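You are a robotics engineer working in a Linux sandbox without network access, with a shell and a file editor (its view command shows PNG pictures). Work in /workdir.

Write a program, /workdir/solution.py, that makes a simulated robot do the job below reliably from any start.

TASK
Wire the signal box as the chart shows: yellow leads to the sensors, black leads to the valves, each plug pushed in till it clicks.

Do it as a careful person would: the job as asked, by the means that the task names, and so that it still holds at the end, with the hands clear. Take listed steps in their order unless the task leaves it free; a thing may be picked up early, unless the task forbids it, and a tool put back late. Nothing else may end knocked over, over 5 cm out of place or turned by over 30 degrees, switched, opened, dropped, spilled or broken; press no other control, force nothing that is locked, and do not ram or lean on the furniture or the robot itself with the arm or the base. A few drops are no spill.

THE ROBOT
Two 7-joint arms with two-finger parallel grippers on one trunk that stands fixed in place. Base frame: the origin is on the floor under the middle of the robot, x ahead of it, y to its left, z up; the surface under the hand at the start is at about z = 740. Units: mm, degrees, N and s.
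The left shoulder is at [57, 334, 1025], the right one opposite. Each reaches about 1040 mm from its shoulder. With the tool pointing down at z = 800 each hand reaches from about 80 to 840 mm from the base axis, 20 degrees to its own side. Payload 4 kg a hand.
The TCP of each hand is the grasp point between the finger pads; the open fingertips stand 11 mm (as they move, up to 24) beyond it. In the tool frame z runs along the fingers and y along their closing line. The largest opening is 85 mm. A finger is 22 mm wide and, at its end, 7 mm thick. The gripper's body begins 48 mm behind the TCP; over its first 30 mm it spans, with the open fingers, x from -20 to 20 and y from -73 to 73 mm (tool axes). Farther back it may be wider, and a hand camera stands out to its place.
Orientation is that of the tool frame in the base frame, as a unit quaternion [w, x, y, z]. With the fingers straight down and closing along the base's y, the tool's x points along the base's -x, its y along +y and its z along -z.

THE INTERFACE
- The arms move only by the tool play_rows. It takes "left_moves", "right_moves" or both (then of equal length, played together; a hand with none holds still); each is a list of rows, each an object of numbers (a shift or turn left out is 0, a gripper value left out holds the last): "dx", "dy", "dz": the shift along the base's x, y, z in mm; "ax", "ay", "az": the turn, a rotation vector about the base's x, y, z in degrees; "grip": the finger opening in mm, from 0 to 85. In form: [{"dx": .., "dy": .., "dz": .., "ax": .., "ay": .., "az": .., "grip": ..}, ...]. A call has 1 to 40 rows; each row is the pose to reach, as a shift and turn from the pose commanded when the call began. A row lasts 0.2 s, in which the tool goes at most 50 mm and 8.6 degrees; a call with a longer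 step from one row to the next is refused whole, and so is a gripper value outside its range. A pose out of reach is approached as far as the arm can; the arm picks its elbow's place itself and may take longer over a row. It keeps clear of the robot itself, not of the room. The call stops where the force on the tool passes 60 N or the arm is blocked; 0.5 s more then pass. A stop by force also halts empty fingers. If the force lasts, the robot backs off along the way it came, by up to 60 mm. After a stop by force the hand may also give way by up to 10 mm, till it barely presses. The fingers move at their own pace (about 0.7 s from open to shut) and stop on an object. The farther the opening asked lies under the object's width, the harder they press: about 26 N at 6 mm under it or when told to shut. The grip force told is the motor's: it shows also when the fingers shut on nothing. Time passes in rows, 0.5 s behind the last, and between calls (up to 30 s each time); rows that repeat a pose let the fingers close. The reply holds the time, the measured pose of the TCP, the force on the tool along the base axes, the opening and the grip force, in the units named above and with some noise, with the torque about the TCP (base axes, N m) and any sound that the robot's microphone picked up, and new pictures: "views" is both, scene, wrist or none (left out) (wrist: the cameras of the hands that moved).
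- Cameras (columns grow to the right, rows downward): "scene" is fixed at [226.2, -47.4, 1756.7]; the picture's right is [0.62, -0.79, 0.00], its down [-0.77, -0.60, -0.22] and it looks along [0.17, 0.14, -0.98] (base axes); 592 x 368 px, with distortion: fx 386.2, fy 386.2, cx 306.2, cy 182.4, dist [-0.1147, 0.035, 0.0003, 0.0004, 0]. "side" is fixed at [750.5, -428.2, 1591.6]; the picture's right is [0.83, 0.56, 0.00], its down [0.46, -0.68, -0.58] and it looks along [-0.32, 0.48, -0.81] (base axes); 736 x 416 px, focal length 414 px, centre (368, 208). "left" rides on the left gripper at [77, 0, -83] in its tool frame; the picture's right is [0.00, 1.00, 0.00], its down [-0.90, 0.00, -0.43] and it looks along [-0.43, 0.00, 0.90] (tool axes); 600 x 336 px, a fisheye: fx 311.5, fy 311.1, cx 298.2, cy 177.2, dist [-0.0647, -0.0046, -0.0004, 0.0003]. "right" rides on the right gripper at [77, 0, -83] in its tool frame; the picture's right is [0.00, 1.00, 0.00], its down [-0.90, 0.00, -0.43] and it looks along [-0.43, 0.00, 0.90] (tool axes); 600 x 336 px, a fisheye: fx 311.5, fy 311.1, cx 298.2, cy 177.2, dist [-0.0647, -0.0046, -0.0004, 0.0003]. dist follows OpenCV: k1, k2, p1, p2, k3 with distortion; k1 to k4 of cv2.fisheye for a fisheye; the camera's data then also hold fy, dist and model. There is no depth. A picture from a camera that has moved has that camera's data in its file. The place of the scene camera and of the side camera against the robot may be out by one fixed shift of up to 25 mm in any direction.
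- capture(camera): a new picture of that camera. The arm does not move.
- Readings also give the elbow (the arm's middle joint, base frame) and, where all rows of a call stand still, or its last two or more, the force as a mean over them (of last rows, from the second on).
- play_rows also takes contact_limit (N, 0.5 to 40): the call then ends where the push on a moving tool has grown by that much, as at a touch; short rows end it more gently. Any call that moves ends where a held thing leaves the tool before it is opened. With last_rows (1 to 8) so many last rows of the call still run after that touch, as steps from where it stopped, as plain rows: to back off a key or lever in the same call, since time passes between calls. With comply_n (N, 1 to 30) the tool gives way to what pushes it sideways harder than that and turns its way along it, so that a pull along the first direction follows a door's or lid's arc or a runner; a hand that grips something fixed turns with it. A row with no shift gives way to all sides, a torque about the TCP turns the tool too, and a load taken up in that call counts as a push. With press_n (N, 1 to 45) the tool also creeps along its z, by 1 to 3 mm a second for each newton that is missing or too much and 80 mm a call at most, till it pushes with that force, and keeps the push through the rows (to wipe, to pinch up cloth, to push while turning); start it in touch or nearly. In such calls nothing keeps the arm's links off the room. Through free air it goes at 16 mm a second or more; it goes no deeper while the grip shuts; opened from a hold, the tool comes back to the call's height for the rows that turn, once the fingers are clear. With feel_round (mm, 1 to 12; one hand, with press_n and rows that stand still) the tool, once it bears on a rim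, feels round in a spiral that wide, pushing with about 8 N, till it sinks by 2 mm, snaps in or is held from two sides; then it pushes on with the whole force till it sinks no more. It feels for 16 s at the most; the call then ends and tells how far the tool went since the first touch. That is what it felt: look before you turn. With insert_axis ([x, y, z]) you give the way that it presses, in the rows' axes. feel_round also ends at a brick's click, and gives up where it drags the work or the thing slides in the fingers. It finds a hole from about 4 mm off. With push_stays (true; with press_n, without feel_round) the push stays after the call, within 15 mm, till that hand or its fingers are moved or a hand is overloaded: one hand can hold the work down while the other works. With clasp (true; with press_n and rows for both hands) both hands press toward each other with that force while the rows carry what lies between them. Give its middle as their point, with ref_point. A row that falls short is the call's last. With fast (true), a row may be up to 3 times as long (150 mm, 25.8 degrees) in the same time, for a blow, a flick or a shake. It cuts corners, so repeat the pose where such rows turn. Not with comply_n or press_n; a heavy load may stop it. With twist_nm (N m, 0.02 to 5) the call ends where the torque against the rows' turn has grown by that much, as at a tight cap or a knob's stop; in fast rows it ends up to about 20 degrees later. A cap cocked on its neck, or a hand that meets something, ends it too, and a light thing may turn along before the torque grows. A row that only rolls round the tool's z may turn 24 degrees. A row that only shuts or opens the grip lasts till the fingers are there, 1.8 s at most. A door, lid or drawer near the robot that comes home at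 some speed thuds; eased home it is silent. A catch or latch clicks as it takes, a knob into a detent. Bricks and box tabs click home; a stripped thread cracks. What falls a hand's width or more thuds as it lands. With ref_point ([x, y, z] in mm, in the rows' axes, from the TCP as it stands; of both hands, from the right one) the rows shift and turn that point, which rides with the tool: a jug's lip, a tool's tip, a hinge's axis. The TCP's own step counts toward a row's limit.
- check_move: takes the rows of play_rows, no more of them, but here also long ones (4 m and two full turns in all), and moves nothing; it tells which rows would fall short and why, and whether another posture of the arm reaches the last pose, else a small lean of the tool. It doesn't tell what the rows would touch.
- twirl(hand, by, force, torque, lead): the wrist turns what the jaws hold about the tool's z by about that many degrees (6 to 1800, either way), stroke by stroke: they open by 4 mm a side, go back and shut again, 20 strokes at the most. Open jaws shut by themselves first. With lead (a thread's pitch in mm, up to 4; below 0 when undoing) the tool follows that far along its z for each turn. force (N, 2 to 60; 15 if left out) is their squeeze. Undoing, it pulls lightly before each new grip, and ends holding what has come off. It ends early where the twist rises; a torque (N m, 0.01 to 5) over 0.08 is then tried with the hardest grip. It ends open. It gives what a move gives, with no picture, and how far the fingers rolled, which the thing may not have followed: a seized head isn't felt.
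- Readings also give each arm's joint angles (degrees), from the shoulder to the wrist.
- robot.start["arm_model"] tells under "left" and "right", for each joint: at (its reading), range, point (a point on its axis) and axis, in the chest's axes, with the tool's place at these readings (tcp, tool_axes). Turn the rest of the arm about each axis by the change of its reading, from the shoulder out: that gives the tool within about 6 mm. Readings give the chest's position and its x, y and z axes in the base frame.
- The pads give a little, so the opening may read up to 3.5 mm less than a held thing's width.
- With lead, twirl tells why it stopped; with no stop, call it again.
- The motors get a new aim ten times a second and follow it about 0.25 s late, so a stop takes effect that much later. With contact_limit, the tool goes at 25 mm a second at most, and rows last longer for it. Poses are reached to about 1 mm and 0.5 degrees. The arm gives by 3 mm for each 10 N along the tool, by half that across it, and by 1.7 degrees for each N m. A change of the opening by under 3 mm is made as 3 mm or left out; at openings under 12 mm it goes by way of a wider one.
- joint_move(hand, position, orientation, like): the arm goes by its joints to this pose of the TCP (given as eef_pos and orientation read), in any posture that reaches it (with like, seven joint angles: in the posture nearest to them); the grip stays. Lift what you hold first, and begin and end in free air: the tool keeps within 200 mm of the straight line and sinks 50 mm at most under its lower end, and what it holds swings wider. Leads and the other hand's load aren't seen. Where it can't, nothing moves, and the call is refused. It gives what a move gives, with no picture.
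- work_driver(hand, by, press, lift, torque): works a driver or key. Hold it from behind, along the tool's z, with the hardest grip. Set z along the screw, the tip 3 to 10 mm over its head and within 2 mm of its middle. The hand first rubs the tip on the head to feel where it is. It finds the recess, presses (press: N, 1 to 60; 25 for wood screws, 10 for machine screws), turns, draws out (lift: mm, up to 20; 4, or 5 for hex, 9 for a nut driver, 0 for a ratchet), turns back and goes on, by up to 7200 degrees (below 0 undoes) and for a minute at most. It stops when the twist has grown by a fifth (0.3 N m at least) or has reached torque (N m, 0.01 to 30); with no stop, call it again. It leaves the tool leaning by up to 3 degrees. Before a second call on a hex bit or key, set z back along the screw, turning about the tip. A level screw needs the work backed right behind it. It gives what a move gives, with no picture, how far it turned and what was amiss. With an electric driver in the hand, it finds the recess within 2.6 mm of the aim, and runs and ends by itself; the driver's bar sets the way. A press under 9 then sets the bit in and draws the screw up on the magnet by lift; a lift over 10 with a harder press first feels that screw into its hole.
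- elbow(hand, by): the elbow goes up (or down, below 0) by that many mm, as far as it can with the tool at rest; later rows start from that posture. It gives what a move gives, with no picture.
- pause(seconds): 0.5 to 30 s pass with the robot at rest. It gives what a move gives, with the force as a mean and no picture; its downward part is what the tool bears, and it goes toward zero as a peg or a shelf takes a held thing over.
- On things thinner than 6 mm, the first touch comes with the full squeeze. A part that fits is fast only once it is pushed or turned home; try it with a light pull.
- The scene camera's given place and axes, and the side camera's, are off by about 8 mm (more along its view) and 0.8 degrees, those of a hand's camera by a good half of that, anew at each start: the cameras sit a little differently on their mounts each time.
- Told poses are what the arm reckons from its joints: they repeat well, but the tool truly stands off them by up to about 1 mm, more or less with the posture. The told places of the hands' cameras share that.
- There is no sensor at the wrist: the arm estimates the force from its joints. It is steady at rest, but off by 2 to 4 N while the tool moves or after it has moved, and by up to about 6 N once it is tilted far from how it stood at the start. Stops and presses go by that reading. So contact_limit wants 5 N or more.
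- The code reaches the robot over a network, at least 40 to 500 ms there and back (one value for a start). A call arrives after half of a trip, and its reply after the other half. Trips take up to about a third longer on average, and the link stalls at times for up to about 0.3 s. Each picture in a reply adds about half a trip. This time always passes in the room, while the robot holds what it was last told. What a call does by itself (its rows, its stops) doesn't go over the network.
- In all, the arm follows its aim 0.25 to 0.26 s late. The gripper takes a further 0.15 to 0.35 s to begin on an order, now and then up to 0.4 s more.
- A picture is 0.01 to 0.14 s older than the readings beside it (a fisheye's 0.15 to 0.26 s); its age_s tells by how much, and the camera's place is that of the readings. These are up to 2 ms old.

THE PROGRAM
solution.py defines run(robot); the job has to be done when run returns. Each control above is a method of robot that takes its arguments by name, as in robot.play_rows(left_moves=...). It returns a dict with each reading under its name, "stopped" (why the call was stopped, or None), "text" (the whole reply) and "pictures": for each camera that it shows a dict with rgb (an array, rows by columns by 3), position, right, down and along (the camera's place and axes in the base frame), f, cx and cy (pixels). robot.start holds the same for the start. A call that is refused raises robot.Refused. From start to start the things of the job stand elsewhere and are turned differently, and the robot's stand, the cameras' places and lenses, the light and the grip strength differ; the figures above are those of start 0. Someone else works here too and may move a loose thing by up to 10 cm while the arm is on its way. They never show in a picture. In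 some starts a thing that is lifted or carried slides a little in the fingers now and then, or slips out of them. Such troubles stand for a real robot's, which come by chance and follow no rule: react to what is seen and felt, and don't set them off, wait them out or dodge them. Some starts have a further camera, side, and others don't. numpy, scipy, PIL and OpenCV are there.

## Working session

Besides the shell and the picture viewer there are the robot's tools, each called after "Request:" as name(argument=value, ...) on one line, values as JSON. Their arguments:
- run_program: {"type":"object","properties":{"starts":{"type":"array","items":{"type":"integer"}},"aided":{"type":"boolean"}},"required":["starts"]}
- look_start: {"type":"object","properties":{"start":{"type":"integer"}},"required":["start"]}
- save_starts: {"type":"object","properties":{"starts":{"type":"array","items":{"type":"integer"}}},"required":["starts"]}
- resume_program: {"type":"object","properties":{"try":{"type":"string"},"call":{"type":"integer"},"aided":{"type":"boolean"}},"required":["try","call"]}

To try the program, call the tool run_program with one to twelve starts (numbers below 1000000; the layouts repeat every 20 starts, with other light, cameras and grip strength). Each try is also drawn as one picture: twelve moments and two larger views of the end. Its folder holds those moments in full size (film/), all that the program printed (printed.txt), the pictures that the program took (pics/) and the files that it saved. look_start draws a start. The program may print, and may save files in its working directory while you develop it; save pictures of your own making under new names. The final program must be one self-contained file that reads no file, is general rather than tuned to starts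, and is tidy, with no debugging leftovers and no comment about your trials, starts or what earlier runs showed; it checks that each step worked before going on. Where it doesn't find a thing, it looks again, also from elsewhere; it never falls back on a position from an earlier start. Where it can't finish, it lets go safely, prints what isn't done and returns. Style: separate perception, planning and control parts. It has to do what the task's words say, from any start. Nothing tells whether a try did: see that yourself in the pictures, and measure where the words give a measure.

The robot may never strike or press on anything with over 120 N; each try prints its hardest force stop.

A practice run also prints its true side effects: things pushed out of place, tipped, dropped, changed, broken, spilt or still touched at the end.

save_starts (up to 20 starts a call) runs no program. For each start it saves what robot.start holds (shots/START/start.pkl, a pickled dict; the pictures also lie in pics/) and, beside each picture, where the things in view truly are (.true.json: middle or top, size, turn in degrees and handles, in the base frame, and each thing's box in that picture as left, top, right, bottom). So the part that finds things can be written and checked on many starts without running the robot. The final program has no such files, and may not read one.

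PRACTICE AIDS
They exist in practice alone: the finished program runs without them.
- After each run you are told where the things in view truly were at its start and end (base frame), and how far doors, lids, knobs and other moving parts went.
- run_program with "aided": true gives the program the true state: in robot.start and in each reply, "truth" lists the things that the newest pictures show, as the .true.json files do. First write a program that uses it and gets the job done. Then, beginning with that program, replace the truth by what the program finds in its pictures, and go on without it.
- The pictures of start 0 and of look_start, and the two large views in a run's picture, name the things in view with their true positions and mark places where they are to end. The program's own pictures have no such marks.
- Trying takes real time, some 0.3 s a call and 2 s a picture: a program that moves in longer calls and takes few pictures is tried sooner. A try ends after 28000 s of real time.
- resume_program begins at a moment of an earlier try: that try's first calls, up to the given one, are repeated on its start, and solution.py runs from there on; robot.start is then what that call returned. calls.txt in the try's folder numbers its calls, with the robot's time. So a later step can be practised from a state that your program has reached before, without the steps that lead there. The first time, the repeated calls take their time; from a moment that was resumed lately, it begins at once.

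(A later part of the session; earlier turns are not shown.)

View /workdir/tmp/a.png

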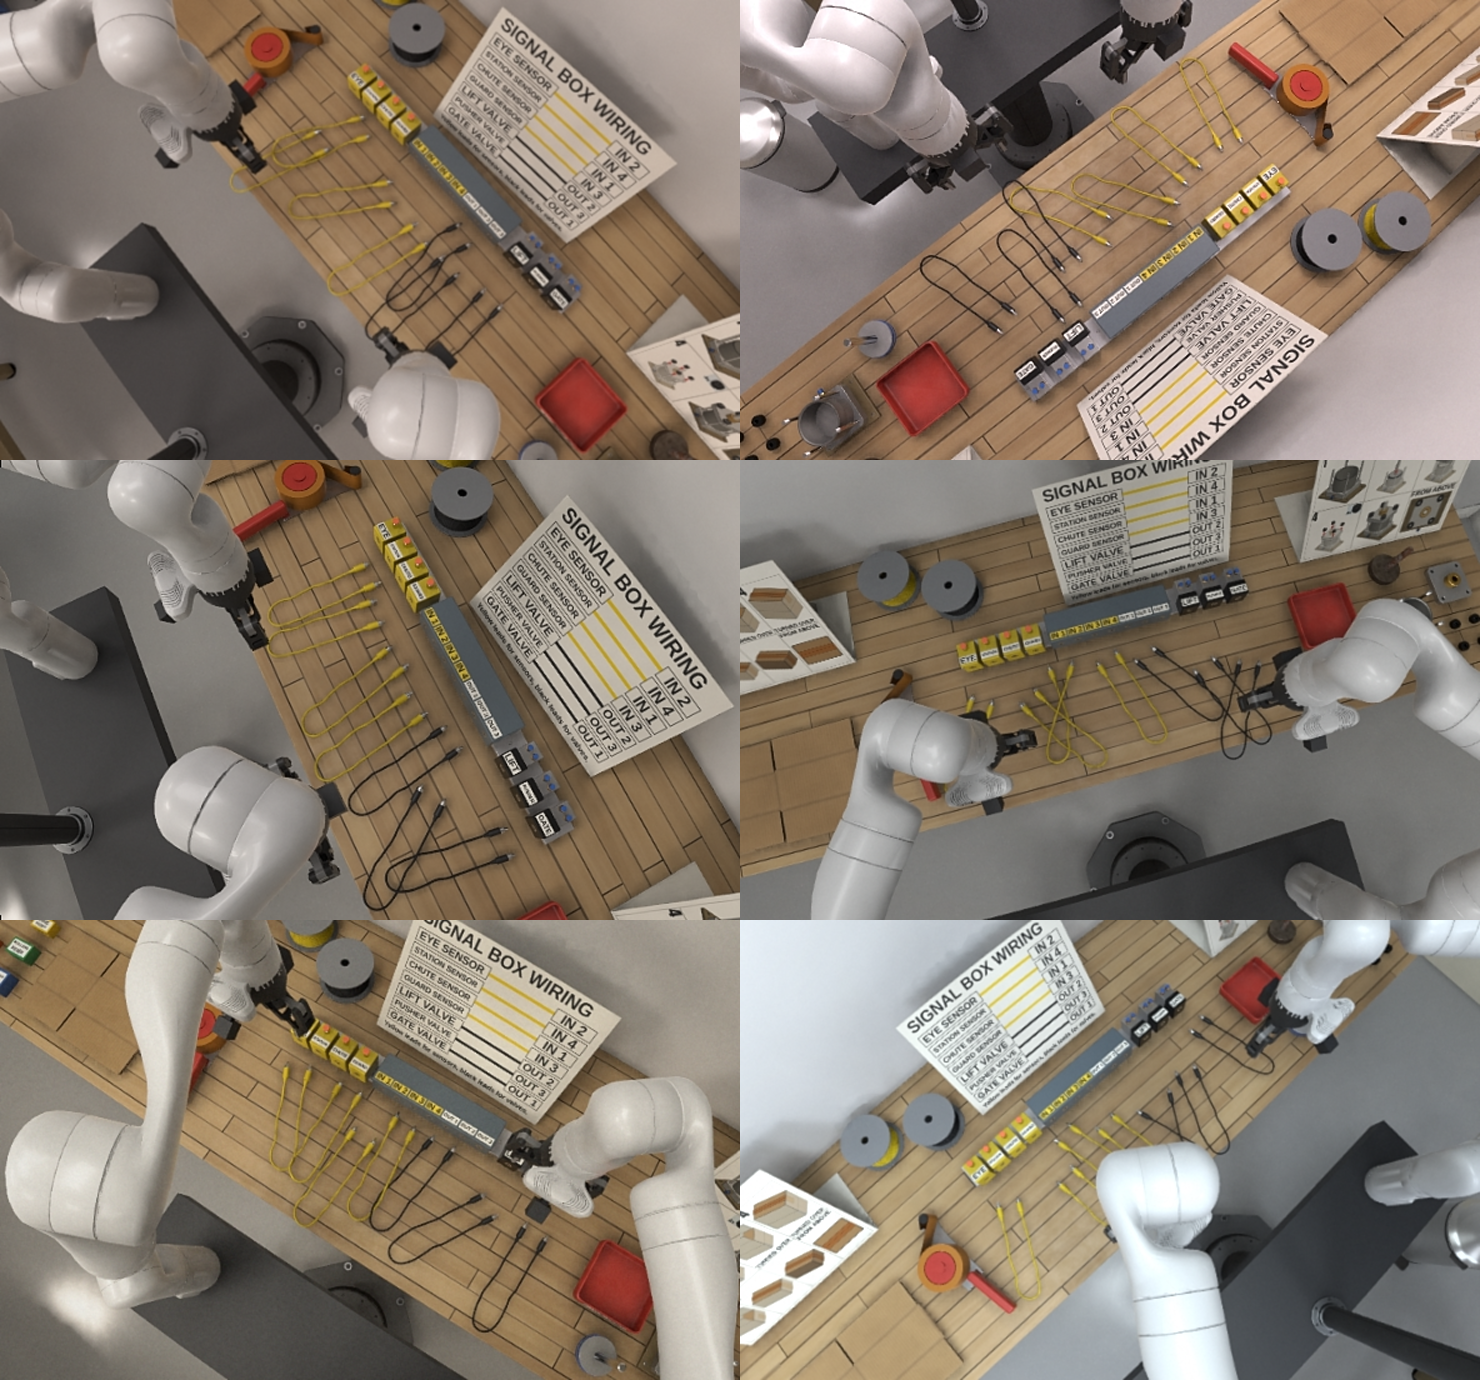

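View /workdir/tmp/b.png

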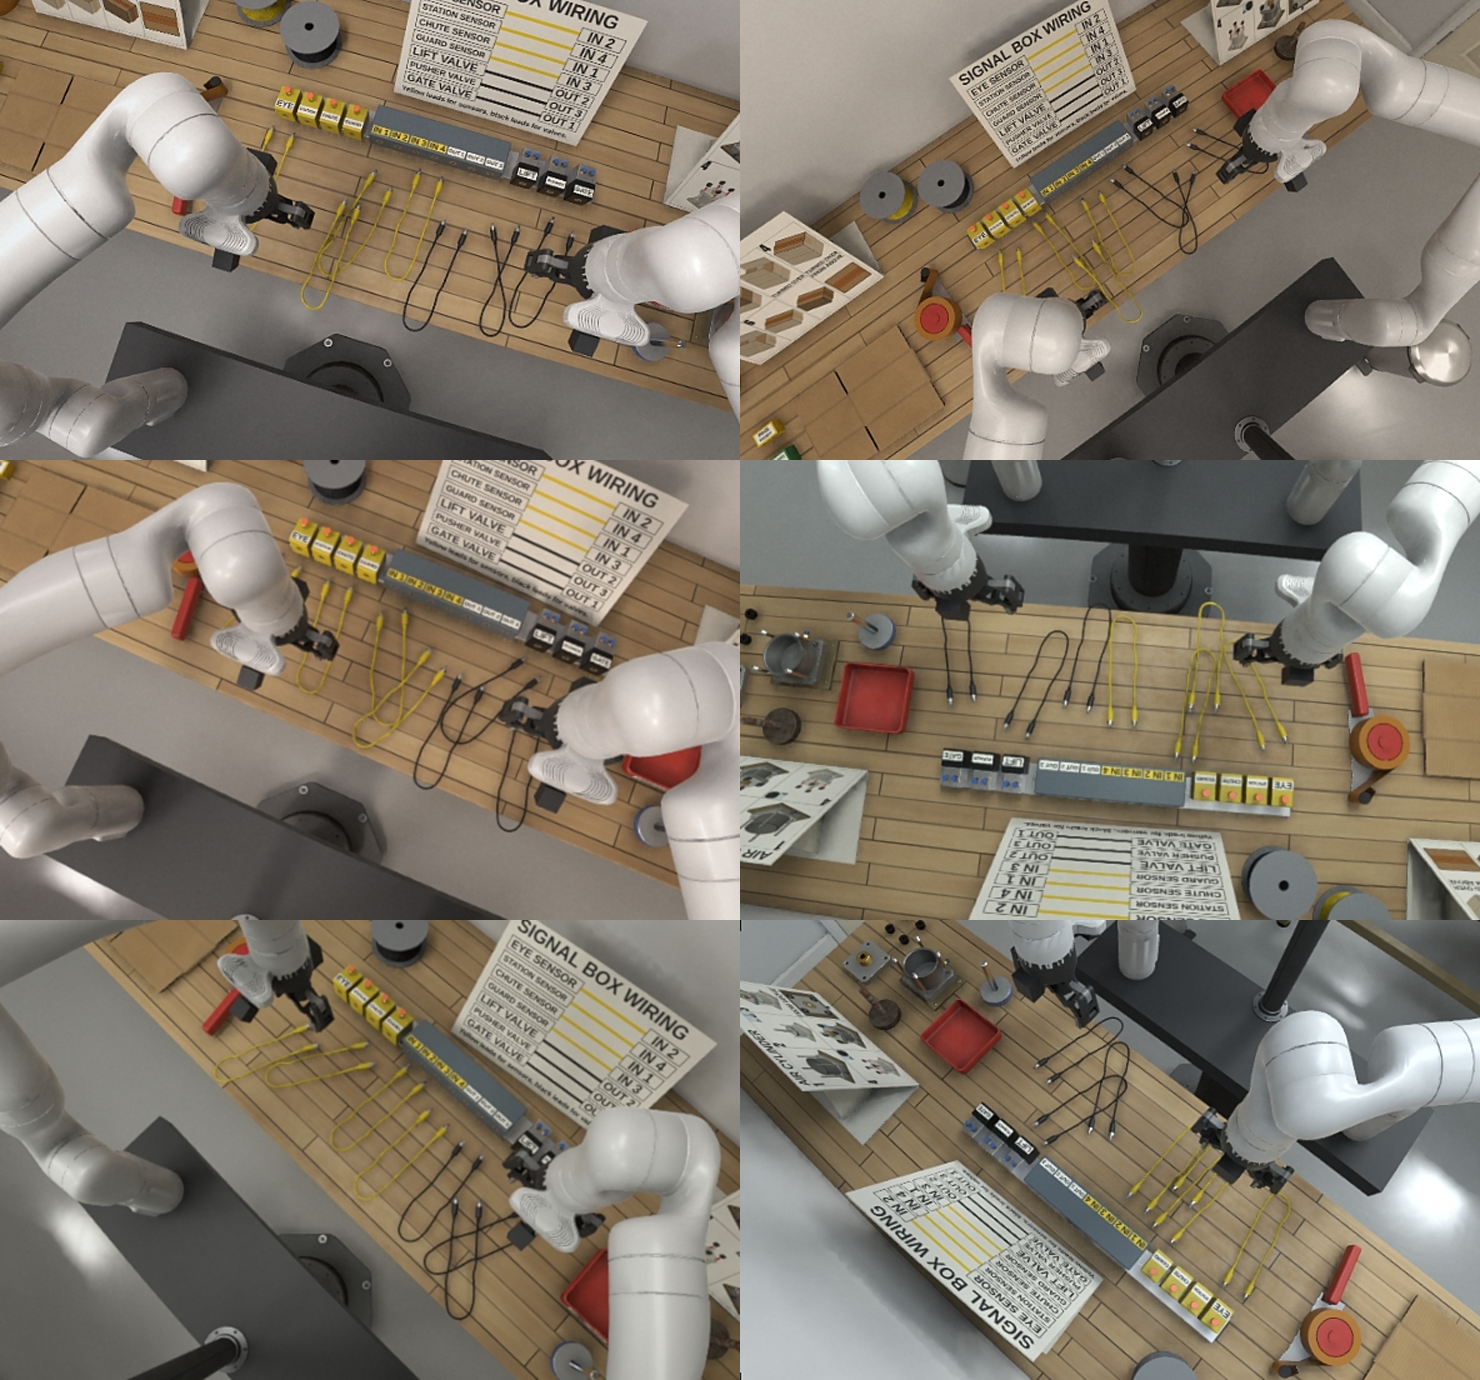

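View /workdir/tmp/c.png

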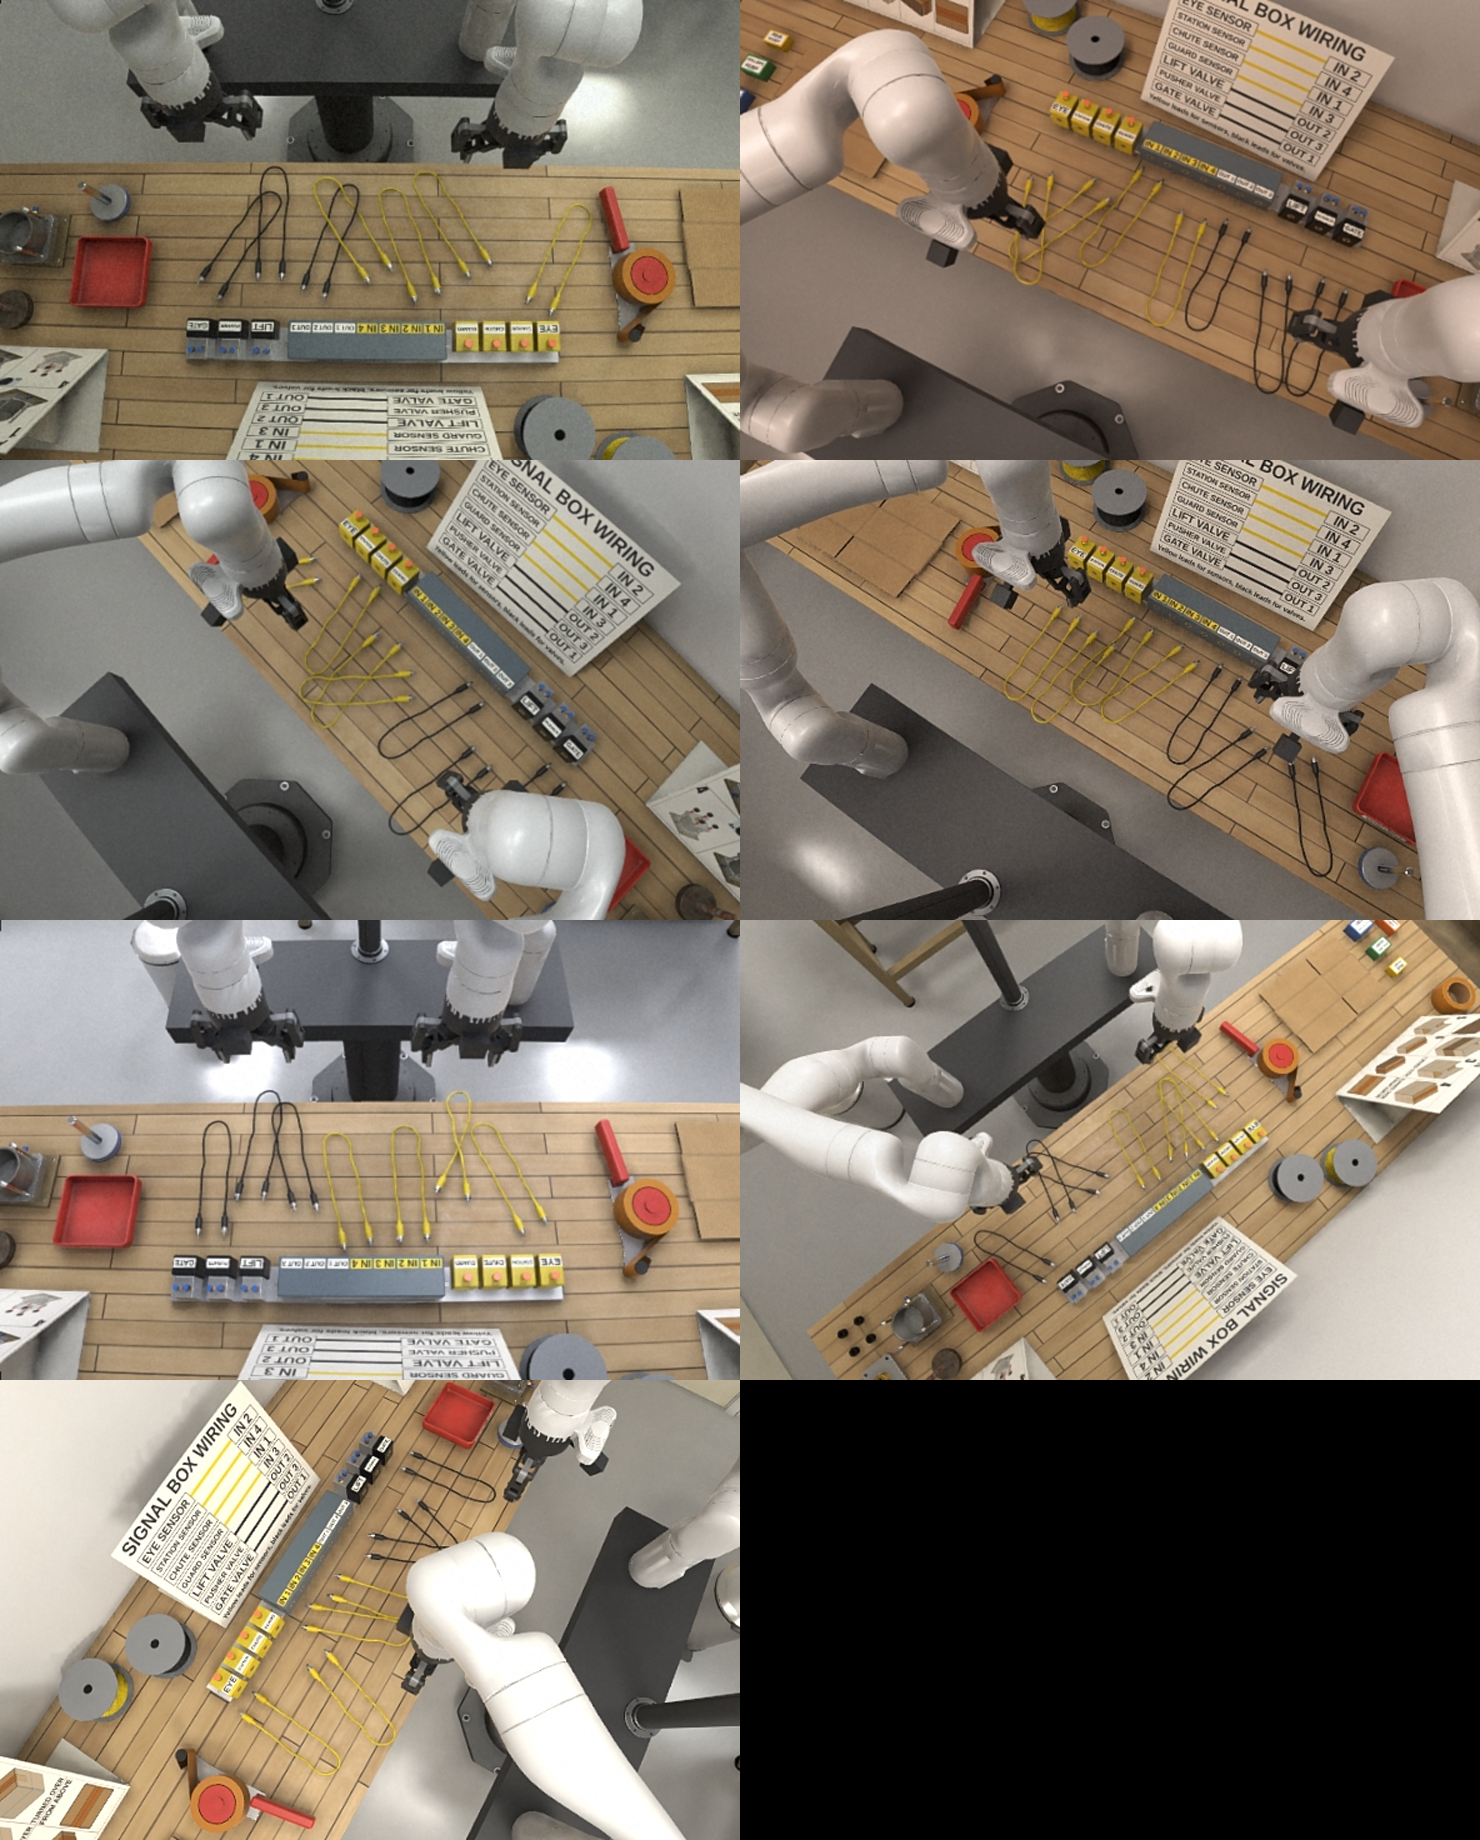

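```bash
cd /workdir; cat > summ.py <<'EOF'
import pickle, json, glob, numpy as np
for s in range(20):
    d=pickle.load(open(f'shots/{s}/start.pkl','rb'))
    th={}
    for f in glob.glob(f'shots/{s}/pics/*.true.json'):
        for t in json.load(open(f))['things']:
            th[(t['name'],tuple(t['centre']))]=t
    names=sorted(set(k[0] for k in th))
    print(s, d['left_eef_pos'], d['right_eef_pos'], d['left_orientation'], d['chest position'], list(d['pictures']), names)
    for c,p in d['pictures'].items():
        print('    ',c,p['rgb'].shape,p['f'],p['cx'],p['cy'],p.get('dist'),p['position'])
    pl=sorted([t for t in th.values() if 'plug' in t['name']],key=lambda t:-t['centre'][1])
    print('   ',' '.join(f"{t['name'][0]}({t['centre'][0]:.0f},{t['centre'][1]:.0f},{t['centre'][2]:.0f};{t['yaw']:.0f})" for t in pl))
EOF
python3 summ.py
```

```text
0 [407.2, 213.2, 1116.9] [485.7, -244.2, 1074.1] [0.001, 0.0, 1.0, 0.0] [0.1, 0.1, 1024.8] ['scene', 'right', 'left', 'side'] ['black lead', 'black plug', 'yellow lead', 'yellow plug']
     scene (368, 592, 3) 386.2 306.2 182.4 [-0.1147  0.035   0.0003  0.0004  0.    ] [ 226.2  -47.4 1756.7]
     right (336, 600, 3) 311.5 298.2 177.2 [-0.0647 -0.0046 -0.0004  0.0003] [ 410.2 -244.  1156.5]
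     left (336, 600, 3) 311.5 298.2 177.2 [-0.0647 -0.0046 -0.0004  0.0003] [ 331.   212.7 1200. ]
     side (416, 736, 3) 413.9 368.0 208.0 None [ 750.5 -428.2 1591.6]
    y(472,330,746;-101) y(463,281,746;-101) y(549,242,746;-95) y(545,193,746;-95) y(455,126,746;-69) y(473,79,746;-69) y(541,-4,746;-87) y(543,-54,746;-87) b(507,-102,746;-90) b(507,-152,746;-90)
1 [458.8, 291.3, 1076.4] [437.7, -140.4, 1055.5] [0.0, 0.0, 1.0, 0.0] [0.0, -0.2, 1024.8] ['scene', 'right', 'left', 'side'] ['black lead', 'black plug', 'yellow lead', 'yellow plug']
     scene (368, 592, 3) 368.7 306.2 182.4 [-0.1147  0.035   0.0003  0.0004  0.    ] [ 455.2  -30.1 1737.9]
     right (336, 600, 3) 311.5 298.2 177.2 [-0.0647 -0.0046 -0.0004  0.0003] [ 362.  -139.6 1137.9]
     left (336, 600, 3) 311.5 298.2 177.2 [-0.0647 -0.0046 -0.0004  0.0003] [ 382.9  291.  1160. ]
     side (416, 736, 3) 571.5 368.0 208.0 None [ 177.   901.9 1625.1]
    y(594,360,746;-104) y(697,321,746;-115) y(582,312,746;-104) y(676,275,746;-115) y(642,164,746;-122) y(615,121,746;-122) y(618,49,746;-99) y(609,0,746;-99) b(613,-47,746;-91) b(613,-97,746;-91)
2 [446.4, 110.3, 1097.5] [420.6, -185.3, 1099.4] [0.0, 0.0, 1.0, 0.0] [-0.1, 0.0, 1025.0] ['scene', 'right', 'left', 'side'] ['black lead', 'black plug', 'yellow lead', 'yellow plug']
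     scene (368, 592, 3) 370.9 306.2 182.4 [-0.1147  0.035   0.0003  0.0004  0.    ] [ 697.7 -158.6 1733.4]
     right (336, 600, 3) 311.5 298.2 177.2 [-0.0647 -0.0046 -0.0004  0.0003] [ 342.8 -185.  1181.9]
     left (336, 600, 3) 311.5 298.2 177.2 [-0.0647 -0.0046 -0.0004  0.0003] [ 369.  111. 1181.]
     side (416, 736, 3) 432.0 368.0 208.0 None [ 303.   630.3 1358.1]
    y(581,298,746;-105) y(568,250,746;-105) y(571,178,746;-80) y(580,129,746;-80) y(604,80,746;-56) y(632,39,746;-56) y(536,-53,746;-66) y(582,-90,746;-67) b(565,-154,746;-85) b(562,-195,746;-90)
3 [447.7, 105.7, 1037.1] [414.1, -200.1, 1073.2] [0.0, 0.0, 1.0, 0.0] [-0.2, -0.1, 1024.9] ['scene', 'right', 'left', 'side'] ['black lead', 'black plug', 'yellow lead', 'yellow plug']
     scene (368, 592, 3) 411.7 306.2 182.4 [-0.1147  0.035   0.0003  0.0004  0.    ] [ 477.7 -250.6 1735.6]
     right (336, 600, 3) 311.5 298.2 177.2 [-0.0647 -0.0046 -0.0004  0.0003] [ 337.3 -198.9 1155.6]
     left (336, 600, 3) 311.5 298.2 177.2 [-0.0647 -0.0046 -0.0004  0.0003] [ 371.2  106.9 1120.4]
     side (416, 736, 3) 571.5 368.0 208.0 None [ 197.4 -892.9 1681. ]
    y(678,247,746;-91) y(678,197,746;-91) y(653,166,746;-96) y(647,116,746;-97) y(638,55,746;-76) y(650,6,746;-76) y(630,-46,746;-80) y(639,-96,746;-80) b(661,-135,746;-82) b(668,-184,746;-82)
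4 [506.8, 196.6, 1017.7] [469.2, -273.5, 1046.0] [0.0, 0.0, 1.0, 0.0] [-0.1, 0.2, 1024.7] ['scene', 'right', 'left', 'side'] ['black lead', 'black plug', 'yellow lead', 'yellow plug']
     scene (368, 592, 3) 358.3 306.2 182.4 [-0.1147  0.035   0.0003  0.0004  0.    ] [ 410.1   17.3 1777.1]
     right (336, 600, 3) 311.5 298.2 177.2 [-0.0647 -0.0046 -0.0004  0.0003] [ 393.2 -272.7 1128.5]
     left (336, 600, 3) 311.5 298.2 177.2 [-0.0647 -0.0046 -0.0004  0.0003] [ 430.7  196.6 1101.2]
     side (416, 736, 3) 405.0 368.0 208.0 None [ 808.9 -490.6 1608.6]
    y(659,303,746;-120) y(633,260,746;-120) y(611,179,746;-58) y(636,141,747;-59) y(677,101,747;97) y(675,56,746;60) y(658,-15,746;-72) y(673,-63,746;-72) b(643,-106,746;-54) b(661,-156,746;-51)
5 [512.9, 359.6, 1066.2] [530.4, -120.9, 1025.7] [0.0, 0.0, 1.0, 0.0] [-0.2, -0.0, 1024.8] ['scene', 'right', 'left', 'side'] ['black lead', 'black plug', 'yellow lead', 'yellow plug']
     scene (368, 592, 3) 387.9 306.2 182.4 [-0.1147  0.035   0.0003  0.0004  0.    ] [ 275.6    5.1 1761.2]
     right (336, 600, 3) 311.5 298.2 177.2 [-0.0647 -0.0046 -0.0004  0.0003] [ 452.6 -120.2 1108.4]
     left (336, 600, 3) 311.5 298.2 177.2 [-0.0647 -0.0046 -0.0004  0.0003] [ 435.9  360.2 1149.5]
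     side (416, 736, 3) 541.8 368.0 208.0 None [  -9.2  660.8 1378.2]
    y(513,416,746;-64) y(532,370,746;-71) y(539,297,746;-84) y(542,247,746;-88) y(470,216,746;-93) y(467,166,746;-93) y(542,152,746;-85) y(536,105,747;-84) b(540,65,746;-100) b(542,14,746;-96)
6 [429.8, 163.4, 1068.1] [493.7, -227.9, 1033.5] [0.001, 0.0, 1.0, 0.0] [-0.1, 0.0, 1024.8] ['scene', 'right', 'left', 'side'] ['black lead', 'black plug', 'yellow lead', 'yellow plug']
     scene (368, 592, 3) 332.3 306.2 182.4 [-0.1147  0.035   0.0003  0.0004  0.    ] [ 402.7  205.9 1750.5]
     right (336, 600, 3) 311.5 298.2 177.2 [-0.0647 -0.0046 -0.0004  0.0003] [ 415.8 -227.4 1116. ]
     left (336, 600, 3) 311.5 298.2 177.2 [-0.0647 -0.0046 -0.0004  0.0003] [ 352.5  164.3 1151.5]
     side (416, 736, 3) 437.2 368.0 208.0 None [ 226.6  682.3 1383.1]
    y(659,403,746;-117) y(636,358,746;-117) y(598,251,746;-83) y(604,201,746;-83) y(677,183,746;-76) y(689,135,746;-77) y(633,91,746;-81) y(636,41,746;-81) b(594,-16,746;106) b(585,-97,747;59)
7 [435.5, 147.7, 1072.8] [464.0, -283.4, 1088.1] [0.0, 0.0, 1.0, 0.0] [0.0, 0.0, 1024.9] ['scene', 'right', 'left', 'side'] ['black lead', 'black plug', 'yellow lead', 'yellow plug']
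     scene (368, 592, 3) 389.1 306.2 182.4 [-0.1147  0.035   0.0003  0.0004  0.    ] [ 337.7  -59.5 1750.1]
     right (336, 600, 3) 311.5 298.2 177.2 [-0.0647 -0.0046 -0.0004  0.0003] [ 386.2 -282.7 1170.5]
     left (336, 600, 3) 311.5 298.2 177.2 [-0.0647 -0.0046 -0.0004  0.0003] [ 358.5  148.5 1156.3]
     side (416, 736, 3) 571.5 368.0 208.0 None [  88.6  884.3 1532. ]
    y(640,300,746;-93) y(637,250,746;-93) y(529,97,746;-99) y(527,64,746;-94) y(608,57,746;-105) y(584,11,746;-95) y(637,-37,746;-93) y(634,-87,746;-93) b(548,-115,746;-98) b(541,-165,746;-98)
8 [430.7, 160.5, 1069.1] [474.2, -265.3, 1080.7] [0.0, 0.0, 1.0, 0.0] [0.0, -0.0, 1024.8] ['scene', 'right', 'left', 'side'] ['black lead', 'black plug', 'yellow lead', 'yellow plug']
     scene (368, 592, 3) 311.6 306.2 182.4 [-0.1147  0.035   0.0003  0.0004  0.    ] [ 416.1   76.3 1751.9]
     right (336, 600, 3) 311.5 298.2 177.2 [-0.0647 -0.0046 -0.0004  0.0003] [ 397.9 -266.5 1163.2]
     left (336, 600, 3) 311.5 298.2 177.2 [-0.0647 -0.0046 -0.0004  0.0003] [ 354.   159.6 1152.4]
     side (416, 736, 3) 424.7 368.0 208.0 None [ 745.8 -529.  1619.4]
    y(688,264,746;-117) y(666,220,746;-117) y(700,138,746;-86) y(558,102,747;-80) y(701,99,746;-84) y(565,41,746;-95) y(671,0,746;-100) y(663,-49,746;-100) b(673,-104,746;-75) b(687,-153,746;-74)
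9 [452.8, 79.9, 1028.9] [457.0, -294.1, 1087.0] [0.0, 0.0, 1.0, 0.0] [0.0, -0.2, 1024.9] ['scene', 'right', 'left', 'side'] ['black lead', 'black plug', 'yellow lead', 'yellow plug']
     scene (368, 592, 3) 405.5 306.2 182.4 [-0.1147  0.035   0.0003  0.0004  0.    ] [ 334.4 -123.8 1755.1]
     right (336, 600, 3) 311.5 298.2 177.2 [-0.0647 -0.0046 -0.0004  0.0003] [ 380.2 -295.2 1169.4]
     left (336, 600, 3) 311.5 298.2 177.2 [-0.0647 -0.0046 -0.0004  0.0003] [ 375.3   79.1 1112.3]
     side (416, 736, 3) 473.2 368.0 208.0 None [ 215.6  554.7 1404.7]
    y(650,264,746;-102) y(639,216,746;-102) y(633,142,746;-82) y(641,93,746;-82) y(613,10,746;-76) y(640,-34,746;-69) y(583,-103,747;-105) y(558,-144,746;-104) b(557,-182,746;-94) b(553,-232,746;-94)
10 [512.4, 182.0, 1026.4] [471.9, -270.6, 1063.4] [0.0, 0.001, 1.0, 0.0] [-0.0, -0.0, 1024.8] ['scene', 'right', 'left', 'side'] ['black lead', 'black plug', 'yellow lead', 'yellow plug']
     scene (368, 592, 3) 394.5 306.2 182.4 [-0.1147  0.035   0.0003  0.0004  0.    ] [ 684.2  -32.4 1752.2]
     right (336, 600, 3) 311.5 298.2 177.2 [-0.0647 -0.0046 -0.0004  0.0003] [ 394.6 -269.2 1145.6]
     left (336, 600, 3) 311.5 298.2 177.2 [-0.0647 -0.0046 -0.0004  0.0003] [ 436.2  182.9 1109.4]
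     side (416, 736, 3) 571.5 368.0 208.0 None [  277.7 -1011.7  1602. ]
    y(588,284,746;-62) y(609,240,746;-70) y(533,143,746;-90) y(642,104,746;-96) y(537,91,746;-96) y(639,68,746;-97) y(581,-24,746;-85) y(585,-74,746;-85) b(559,-118,746;-98) b(553,-168,746;-98)
11 [473.4, 267.6, 1044.4] [504.6, -201.0, 1042.2] [0.0, 0.0, 1.0, 0.0] [0.1, 0.1, 1024.9] ['scene', 'right', 'left', 'side'] ['black lead', 'black plug', 'yellow lead', 'yellow plug']
     scene (368, 592, 3) 393.1 306.2 182.4 [-0.1147  0.035   0.0003  0.0004  0.    ] [ 303.6 -105.1 1747. ]
     right (336, 600, 3) 311.5 298.2 177.2 [-0.0647 -0.0046 -0.0004  0.0003] [ 427.6 -201.9 1124.9]
     left (336, 600, 3) 311.5 298.2 177.2 [-0.0647 -0.0046 -0.0004  0.0003] [ 396.1  266.7 1127.7]
     side (416, 736, 3) 399.2 368.0 208.0 None [ 765.9 -416.1 1576.9]
    y(521,380,746;-113) y(501,334,746;-117) y(581,257,746;-123) y(554,215,746;-123) y(599,149,746;-94) y(596,99,746;-94) y(561,47,746;-92) y(560,-3,746;-92) b(555,-52,746;-81) b(563,-102,746;-82)
12 [434.7, 150.2, 1084.0] [413.6, -203.1, 1117.9] [0.0, 0.0, 1.0, 0.0] [0.0, -0.1, 1024.7] ['scene', 'right', 'left', 'side'] ['black lead', 'black plug', 'yellow lead', 'yellow plug']
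     scene (368, 592, 3) 374.4 306.2 182.4 [-0.1147  0.035   0.0003  0.0004  0.    ] [ 637.2  121.9 1734.6]
     right (336, 600, 3) 311.5 298.2 177.2 [-0.0647 -0.0046 -0.0004  0.0003] [ 335.3 -202.3 1200.4]
     left (336, 600, 3) 311.5 298.2 177.2 [-0.0647 -0.0046 -0.0004  0.0003] [ 357.8  151.3 1167.4]
     side (416, 736, 3) 464.8 368.0 208.0 None [ 208.1 -627.5 1430.4]
    y(524,351,746;-80) y(532,302,746;-80) y(533,165,746;-95) y(442,147,746;-90) y(529,115,746;-95) y(441,98,746;-91) y(514,82,746;-91) y(513,32,746;-91) b(438,-93,747;-58) b(459,-137,747;-62)
13 [465.3, 280.1, 1067.2] [444.6, -117.6, 1095.4] [0.0, 0.0, 1.0, -0.002] [-0.1, -0.1, 1024.8] ['scene', 'right', 'left', 'side'] ['black lead', 'black plug', 'yellow lead', 'yellow plug']
     scene (368, 592, 3) 413.3 306.2 182.4 [-0.1147  0.035   0.0003  0.0004  0.    ] [ 730.   113.8 1749.8]
     right (336, 600, 3) 311.5 298.2 177.2 [-0.0647 -0.0046 -0.0004  0.0003] [ 367.6 -116.5 1178.3]
     left (336, 600, 3) 311.5 298.2 177.2 [-0.0647 -0.0046 -0.0004  0.0003] [ 389.   280.9 1150.8]
     side (416, 736, 3) 470.9 368.0 208.0 None [  99.8  706.8 1368.9]
    y(647,453,746;-117) y(624,408,746;-117) y(550,321,746;-60) y(575,278,746;-60) y(606,222,746;-70) y(623,175,746;-70) y(561,124,746;-58) y(588,80,747;-55) b(618,7,746;-104) b(603,-34,746;-106)
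14 [429.1, 164.9, 1091.2] [450.9, -303.4, 1097.8] [0.0, 0.0, 1.0, 0.0] [-0.1, -0.1, 1024.8] ['scene', 'right', 'left', 'side'] ['black lead', 'black plug', 'yellow lead', 'yellow plug']
     scene (368, 592, 3) 402.6 306.2 182.4 [-0.1147  0.035   0.0003  0.0004  0.    ] [ 307.2  -96.3 1745.1]
     right (336, 600, 3) 311.5 298.2 177.2 [-0.0647 -0.0046 -0.0004  0.0003] [ 372.9 -303.1 1180.3]
     left (336, 600, 3) 311.5 298.2 177.2 [-0.0647 -0.0046 -0.0004  0.0003] [ 351.8  165.8 1174.6]
     side (416, 736, 3) 401.7 368.0 208.0 None [ 809.5  506.8 1520.4]
    y(584,272,746;-76) y(609,233,747;-73) y(636,155,746;-111) y(609,110,746;-118) y(698,71,746;-101) y(688,22,746;-101) y(644,-47,746;-84) y(645,-97,746;-88) b(663,-137,746;-89) b(668,-187,746;-93)
15 [501.1, 210.1, 1027.8] [493.7, -227.8, 1060.0] [0.0, 0.0, 1.0, 0.0] [0.3, -0.0, 1024.8] ['scene', 'right', 'left', 'side'] ['black lead', 'black plug', 'yellow lead', 'yellow plug']
     scene (368, 592, 3) 400.5 306.2 182.4 [-0.1147  0.035   0.0003  0.0004  0.    ] [ 421.9  -89.6 1765.9]
     right (336, 600, 3) 311.5 298.2 177.2 [-0.0647 -0.0046 -0.0004  0.0003] [ 417.1 -226.9 1142.5]
     left (336, 600, 3) 311.5 298.2 177.2 [-0.0647 -0.0046 -0.0004  0.0003] [ 425.   210.7 1111.3]
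     side (416, 736, 3) 466.5 368.0 208.0 None [ 419.2 -706.4 1367.9]
    y(641,351,746;-120) y(616,308,746;-120) y(685,241,746;-74) y(698,193,746;-74) y(620,123,746;-90) y(643,72,746;-88) y(622,20,747;-126) y(584,-16,746;-127) b(690,-84,746;-103) b(678,-132,746;-103)
16 [445.5, 114.7, 1067.0] [457.3, -293.0, 1078.3] [0.001, 0.0, 1.0, 0.0] [-0.0, 0.1, 1024.8] ['scene', 'right', 'left', 'side'] ['black lead', 'black plug', 'yellow lead', 'yellow plug']
     scene (368, 592, 3) 391.1 306.2 182.4 [-0.1147  0.035   0.0003  0.0004  0.    ] [ 211.7 -181.  1745.3]
     right (336, 600, 3) 311.5 298.2 177.2 [-0.0647 -0.0046 -0.0004  0.0003] [ 380.6 -294.5 1160.8]
     left (336, 600, 3) 311.5 298.2 177.2 [-0.0647 -0.0046 -0.0004  0.0003] [ 368.1  113.5 1150.5]
     side (416, 736, 3) 441.4 368.0 208.0 None [ 727.6  396.6 1555.2]
    y(519,200,746;-90) y(519,150,746;-90) y(510,99,746;-97) y(504,50,746;-97) y(581,46,746;-95) y(577,-4,746;-95) y(582,-74,746;-111) y(565,-121,746;-111) b(584,-173,746;-93) b(582,-223,746;-93)
17 [437.7, 139.5, 1054.5] [432.6, -155.7, 1058.6] [0.0, 0.0, 1.0, 0.0] [0.0, 0.1, 1024.8] ['scene', 'right', 'left', 'side'] ['black lead', 'black plug', 'yellow lead', 'yellow plug']
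     scene (368, 592, 3) 410.0 306.2 182.4 [-0.1147  0.035   0.0003  0.0004  0.    ] [ 838.6   13.2 1692.3]
     right (336, 600, 3) 311.5 298.2 177.2 [-0.0647 -0.0046 -0.0004  0.0003] [ 354.4 -156.4 1141. ]
     left (336, 600, 3) 311.5 298.2 177.2 [-0.0647 -0.0046 -0.0004  0.0003] [ 359.6  139.3 1138.1]
     side (416, 736, 3) 493.8 368.0 208.0 None [ 366.9  538.3 1545.3]
    y(594,332,746;-68) y(617,287,746;-70) y(548,190,746;95) y(533,140,747;62) y(624,110,746;-86) y(628,60,746;-86) y(631,1,746;-77) y(642,-48,746;-77) b(566,-103,746;-73) b(564,-147,746;-72)
18 [440.1, 132.4, 1079.8] [467.7, -277.9, 1042.8] [0.0, 0.001, 1.0, 0.0] [0.0, -0.1, 1024.7] ['scene', 'right', 'left', 'side'] ['black lead', 'black plug', 'yellow lead', 'yellow plug']
     scene (368, 592, 3) 299.9 306.2 182.4 [-0.1147  0.035   0.0003  0.0004  0.    ] [ 627.5 -134.3 1781.6]
     right (336, 600, 3) 311.5 298.2 177.2 [-0.0647 -0.0046 -0.0004  0.0003] [ 390.6 -279.2 1125.4]
     left (336, 600, 3) 311.5 298.2 177.2 [-0.0647 -0.0046 -0.0004  0.0003] [ 362.6  131.7 1163.3]
     side (416, 736, 3) 571.5 368.0 208.0 None [ 170.3  742.9 1733.6]
    y(567,294,746;-80) y(575,244,746;-80) y(649,188,746;-92) y(643,142,747;-90) y(629,99,746;-125) y(610,57,746;-125) y(630,-7,746;-102) y(620,-56,746;-102) b(534,-126,746;-56) b(555,-175,746;-52)
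19 [429.4, 164.7, 1067.2] [431.5, -158.8, 1091.3] [0.0, -0.001, 1.0, 0.0] [0.1, -0.1, 1024.7] ['scene', 'right', 'left', 'side'] ['black lead', 'black plug', 'yellow lead', 'yellow plug']
     scene (368, 592, 3) 372.3 306.2 182.4 [-0.1147  0.035   0.0003  0.0004  0.    ] [ 424.9  310.9 1742.7]
     right (336, 600, 3) 311.5 298.2 177.2 [-0.0647 -0.0046 -0.0004  0.0003] [ 354.5 -157.8 1174. ]
     left (336, 600, 3) 311.5 298.2 177.2 [-0.0647 -0.0046 -0.0004  0.0003] [ 352.9  165.3 1150.8]
     side (416, 736, 3) 470.8 368.0 208.0 None [ 332.4  751.8 1370.6]
    y(695,414,746;-95) y(691,365,746;-95) y(621,262,746;-108) y(605,215,746;-108) y(676,182,746;-70) y(692,135,746;-70) y(662,95,746;-79) y(672,45,746;-79) b(638,-33,746;-67) b(656,-80,746;-72)
```

```bash
cd /workdir; cat > lib.py <<'EOF'
import numpy as np, cv2, pickle, os, math
from scipy.spatial.transform import Rotation as Rot

def quat_R(q): return Rot.from_quat([q[1],q[2],q[3],q[0]]).as_matrix()
DOWN=np.array([[-1,0,0],[0,1,0],[0,0,-1.]])
def tool_R(yaw=0,pitch=0,roll=0):
    # pitch>0: fingers point forward
    return Rot.from_euler('z',yaw,degrees=True).as_matrix()@Rot.from_euler('y',-pitch,degrees=True).as_matrix()@Rot.from_euler('x',roll,degrees=True).as_matrix()@DOWN

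class Cam:
    def __init__(s,p):
        s.rgb=p.get('rgb'); s.pos=np.array(p['position'],float)
        s.R=np.array([p['right'],p['down'],p['along']],float)
        s.fx=p['f']; s.fy=p.get('fy',p['f']); s.cx=p['cx']; s.cy=p['cy']
        s.dist=np.array(p['dist'],float) if p.get('dist') is not None else None
        s.model=p.get('model')
    def project(s,P):
        P=np.asarray(P,float); c=(P-s.pos)@s.R.T
        if s.model=='fisheye':
            r=np.hypot(c[...,0],c[...,1])+1e-9; t=np.arctan2(r,c[...,2]); k=s.dist; t2=t*t
            d=t*(1+t2*(k[0]+t2*(k[1]+t2*(k[2]+t2*k[3]))))
            x=c[...,0]/r*d; y=c[...,1]/r*d
        else:
            x=c[...,0]/c[...,2]; y=c[...,1]/c[...,2]
            if s.dist is not None:
                k1,k2,p1,p2,k3=s.dist; r2=x*x+y*y; g=1+r2*(k1+r2*(k2+r2*k3))
                x,y=x*g+2*p1*x*y+p2*(r2+2*x*x), y*g+p1*(r2+2*y*y)+2*p2*x*y
        return np.stack([s.fx*x+s.cx,s.fy*y+s.cy],-1)
    def ray(s,uv):
        uv=np.asarray(uv,float); x=(uv[...,0]-s.cx)/s.fx; y=(uv[...,1]-s.cy)/s.fy
        d=np.hypot(x,y)+1e-9; t=d.copy(); k=s.dist
        for _ in range(12):
            t2=t*t; t=d/(1+t2*(k[0]+t2*(k[1]+t2*(k[2]+t2*k[3]))))
        c=np.stack([np.sin(t)*x/d,np.sin(t)*y/d,np.cos(t)],-1)
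        return c@s.R
    def on_z(s,uv,z):
        r=s.ray(uv); return s.pos+r*((z-s.pos[2])/r[...,2])[...,None]

class Bot:
    def __init__(s,robot):
        s.r=robot; s.last=robot.start; s.n=0; s.log=[]
    def pose(s,h): return np.array(s.last[h+'_eef_pos'],float), quat_R(s.last[h+'_orientation'])
    def rows(s,h,p,R,grip=None,step=45,turn=8,hold=0):
        p0,R0=s.pose(h); p=np.array(p,float)
        rv=np.degrees(Rot.from_matrix(R@R0.T).as_rotvec()); d=p-p0
        n=max(1,int(np.ceil(max(np.linalg.norm(d)/step,np.linalg.norm(rv)/turn))))
        out=[]
        for i in list(range(1,n+1))+[n]*hold:
            f=i/n; r=dict(dx=d[0]*f,dy=d[1]*f,dz=d[2]*f,ax=rv[0]*f,ay=rv[1]*f,az=rv[2]*f)
            r={k:float(v) for k,v in r.items()}
            if grip is not None: r['grip']=float(grip)
            out.append(r)
        return out
    def play(s,h,rows,**kw):
        s.last=s.r.play_rows(**{h+'_moves':rows},**kw); s.show(h); return s.last
    def show(s,h):
        l=s.last
        print('t=%.1f'%l['time'],h,l[h+'_eef_pos'],l[h+'_orientation'],'F',l[h+'_wrist_force'],'T',l[h+'_torque'],'w',l[h+'_width'],'g',l[h+'_grip_force'],'stop',l['stopped'],{k:v for k,v in l.items() if not(k.startswith(('left_','right_','chest')) or k in('time','text','pictures','stopped','truth'))})
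    def go(s,h,p,R,grip=None,step=45,turn=8,hold=0,**kw):
        return s.play(h,s.rows(h,p,R,grip,step,turn,hold),**kw)
    def snap(s,cam,name=None):
        r=s.r.capture(camera=cam); p=r['pictures'][cam]
        name=name or 'shot%03d'%s.n; s.n+=1
        d=dict(p); d['state']={k:v for k,v in r.items() if k not in('pictures',)}
        pickle.dump(d,open(name+'.pkl','wb')); cv2.imwrite(name+'.png',p['rgb'][...,::-1])
        return Cam(p)
EOF
cat > solution.py <<'EOF'
import sys; sys.path.insert(0,'/workdir')
from lib import *
def run(robot):
    print(os.getcwd())
    b=Bot(robot)
    b.go('right',[450,-400,1050],tool_R(),hold=2)
    print(b.last['text'])
    b.go('left',[450,50,1000],tool_R(0,15),hold=2); b.snap('left')
    b.go('left',[480,50,950],tool_R(0,40),hold=2); b.snap('left')
    b.go('left',[530,200,830],tool_R(0,25),hold=2); b.snap('left')
    b.go('left',[560,100,800],tool_R(0,20),hold=2); b.snap('left')
    b.go('left',[560,-30,790],tool_R(0,0),hold=2); b.snap('left')
    b.go('left',[560,-30,900],tool_R(0,0),hold=2); b.snap('left')
    print(b.last['text'])
EOF
```

```text
(no output)
```

Request:
run_program(starts=[0], aided=true)

```text
start 0: the program ran to its end; ended at 14 s after 13 calls; force stops 0; side effects: none; picture: runs/002_start0/film.png
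truly, at the start (base frame, mm): yellow lead middle [346.0, 329.0, 743.0]; yellow plug middle [472.0, 330.0, 746.0], turned -101.0 degrees; yellow plug middle [463.0, 281.0, 746.0], turned -101.0 degrees; yellow lead middle [424.0, 228.0, 743.0]; yellow plug middle [549.0, 242.0, 746.0], turned -95.0 degrees; yellow plug middle [545.0, 193.0, 746.0], turned -95.0 degrees; yellow lead middle [349.0, 58.0, 743.0]; yellow plug middle [455.0, 126.0, 746.0], turned -69.0 degrees; yellow plug middle [473.0, 79.0, 746.0], turned -69.0 degrees; yellow lead middle [418.0, -35.0, 743.0]; yellow plug middle [541.0, -4.0, 746.0], turned -87.0 degrees; yellow plug middle [543.0, -54.0, 746.0], turned -87.0 degrees; black lead middle [383.0, -128.0, 743.0]; black plug middle [507.0, -102.0, 746.0], turned -90.0 degrees; black plug middle [507.0, -152.0, 746.0], turned -90.0 degrees; black lead middle [361.0, -195.0, 744.0]
truly, at the end (base frame, mm): yellow lead middle [346.0, 329.0, 743.0]; yellow plug middle [472.0, 330.0, 746.0], turned -101.0 degrees; yellow plug middle [463.0, 281.0, 746.0], turned -101.0 degrees; yellow lead middle [424.0, 228.0, 743.0]; yellow plug middle [549.0, 242.0, 746.0], turned -95.0 degrees; yellow plug middle [545.0, 193.0, 746.0], turned -95.0 degrees; yellow lead middle [349.0, 58.0, 743.0]; yellow plug middle [455.0, 126.0, 746.0], turned -69.0 degrees; yellow plug middle [473.0, 79.0, 746.0], turned -69.0 degrees; yellow lead middle [418.0, -35.0, 743.0]; yellow plug middle [541.0, -4.0, 746.0], turned -87.0 degrees; yellow plug middle [543.0, -54.0, 746.0], turned -87.0 degrees; black lead middle [383.0, -128.0, 743.0]; black plug middle [507.0, -102.0, 746.0], turned -90.0 degrees; black plug middle [507.0, -152.0, 746.0], turned -90.0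 degrees; black lead middle [361.0, -195.0, 744.0]
[179.9, 430.9, 1416.0]
right_eef_pos: [449.6, -400.4, 1050.5]
right_orientation: [0.001, 0.0, 1.0, 0.001]
right_wrist_force: [-1.6, 0.4, 0.0]
right_mean force: [-1.54, -0.28, 0.12]
right_torque: [0.06, -0.3, 0.19]
right_width: 85.2
right_grip_force: 0.1
right_joint angles: [-58.0, 27.8, -73.0, 90.0, 26.7, 82.1, 163.1]
right_elbow: [153.0, -496.9, 1399.9]
right joints allow a turn about the tool's z of: [360.0, -50.0]
chest position: [0.1, 0.1, 1024.8]
chest axes: [[1.0, 0.0, 0.0], [0.0, 1.0, 0.0], [0.0, 0.0, 1.0]]
t=3.8 left [449.8, 50.1, 999.3] [0.13, 0.001, 0.992, 0.0] F [1.0, 2.4, -0.4] T [-0.32, 0.16, -0.16] w 85.2 g 0.1 stop None {"left joints allow a turn about the tool's z of": [90.0, -310.0]}
t=5.8 left [479.4, 49.7, 950.8] [0.343, 0.001, 0.939, 0.0] F [2.0, 0.6, -0.3] T [-0.08, 0.11, -0.05] w 85.2 g 0.1 stop None {"left joints allow a turn about the tool's z of": [110.0, -250.0]}
t=8.0 left [530.5, 200.6, 829.9] [0.215, -0.001, 0.977, 0.001] F [3.6, 2.3, 0.4] T [-0.3, 0.38, -0.2] w 85.2 g 0.0 stop None {"left joints allow a turn about the tool's z of": [90.0, -360.0]}
t=9.7 left [559.9, 99.7, 799.3] [0.176, -0.001, 0.984, -0.002] F [1.6, 1.6, -0.7] T [-0.34, 0.22, -0.22] w 85.2 g 0.0 stop None {"left joints allow a turn about the tool's z of": [80.0, -360.0]}
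t=11.6 left [559.6, -30.2, 790.0] [-0.003, 0.0, 1.0, 0.002] F [2.7, 0.9, 1.1] T [0.03, 0.43, -0.13] w 85.2 g 0.1 stop None {"left joints allow a turn about the tool's z of": [60.0, -350.0]}
t=13.4 left [560.7, -29.8, 900.4] [-0.001, 0.0, 1.0, -0.001] F [0.9, -0.4, -0.2] T [0.1, 0.02, -0.11] w 85.2 g 0.1 stop None {"left joints allow a turn about the tool's z of": [60.0, -330.0]}
time: 13.4
left_eef_pos: [560.7, -29.8, 900.4]
left_orientation: [-0.001, 0.0, 1.0, -0.001]
left_wrist_force: [0.9, -0.4, -0.2]
left_mean force: [0.78, 0.36, -0.06]
left_torque: [0.1, 0.02, -0.11]
left_width: 85.2
left_grip_force: 0.1
left_joint angles: [16.6, 57.4, -50.6, 57.1, 41.0, 80.9, 122.4]
left_elbow: [399.2, 237.0, 1255.1]
right_eef_pos: [449.7, -400.2, 1050.6]
right_orientation: [0.001, 0.0, 1.0, 0.0]
right_wrist_force: [-0.3, -0.4, 0.0]
right_mean force: [-0.52, -0.39, 0.1]
right_torque: [0.12, -0.08, 0.06]
right_width: 85.2
right_grip_force: 0.1
right_joint angles: [-57.9, 27.8, -73.0, 90.0, 26.7, 82.1, 163.1]
right_elbow: [153.0, -496.9, 1399.9]
left joints allow a turn about the tool's z of: [60.0, -330.0]
chest position: [0.1, 0.1, 1024.8]
chest axes: [[1.0, 0.0, 0.0], [0.0, 1.0, 0.0], [0.0, 0.0, 1.0]]
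```

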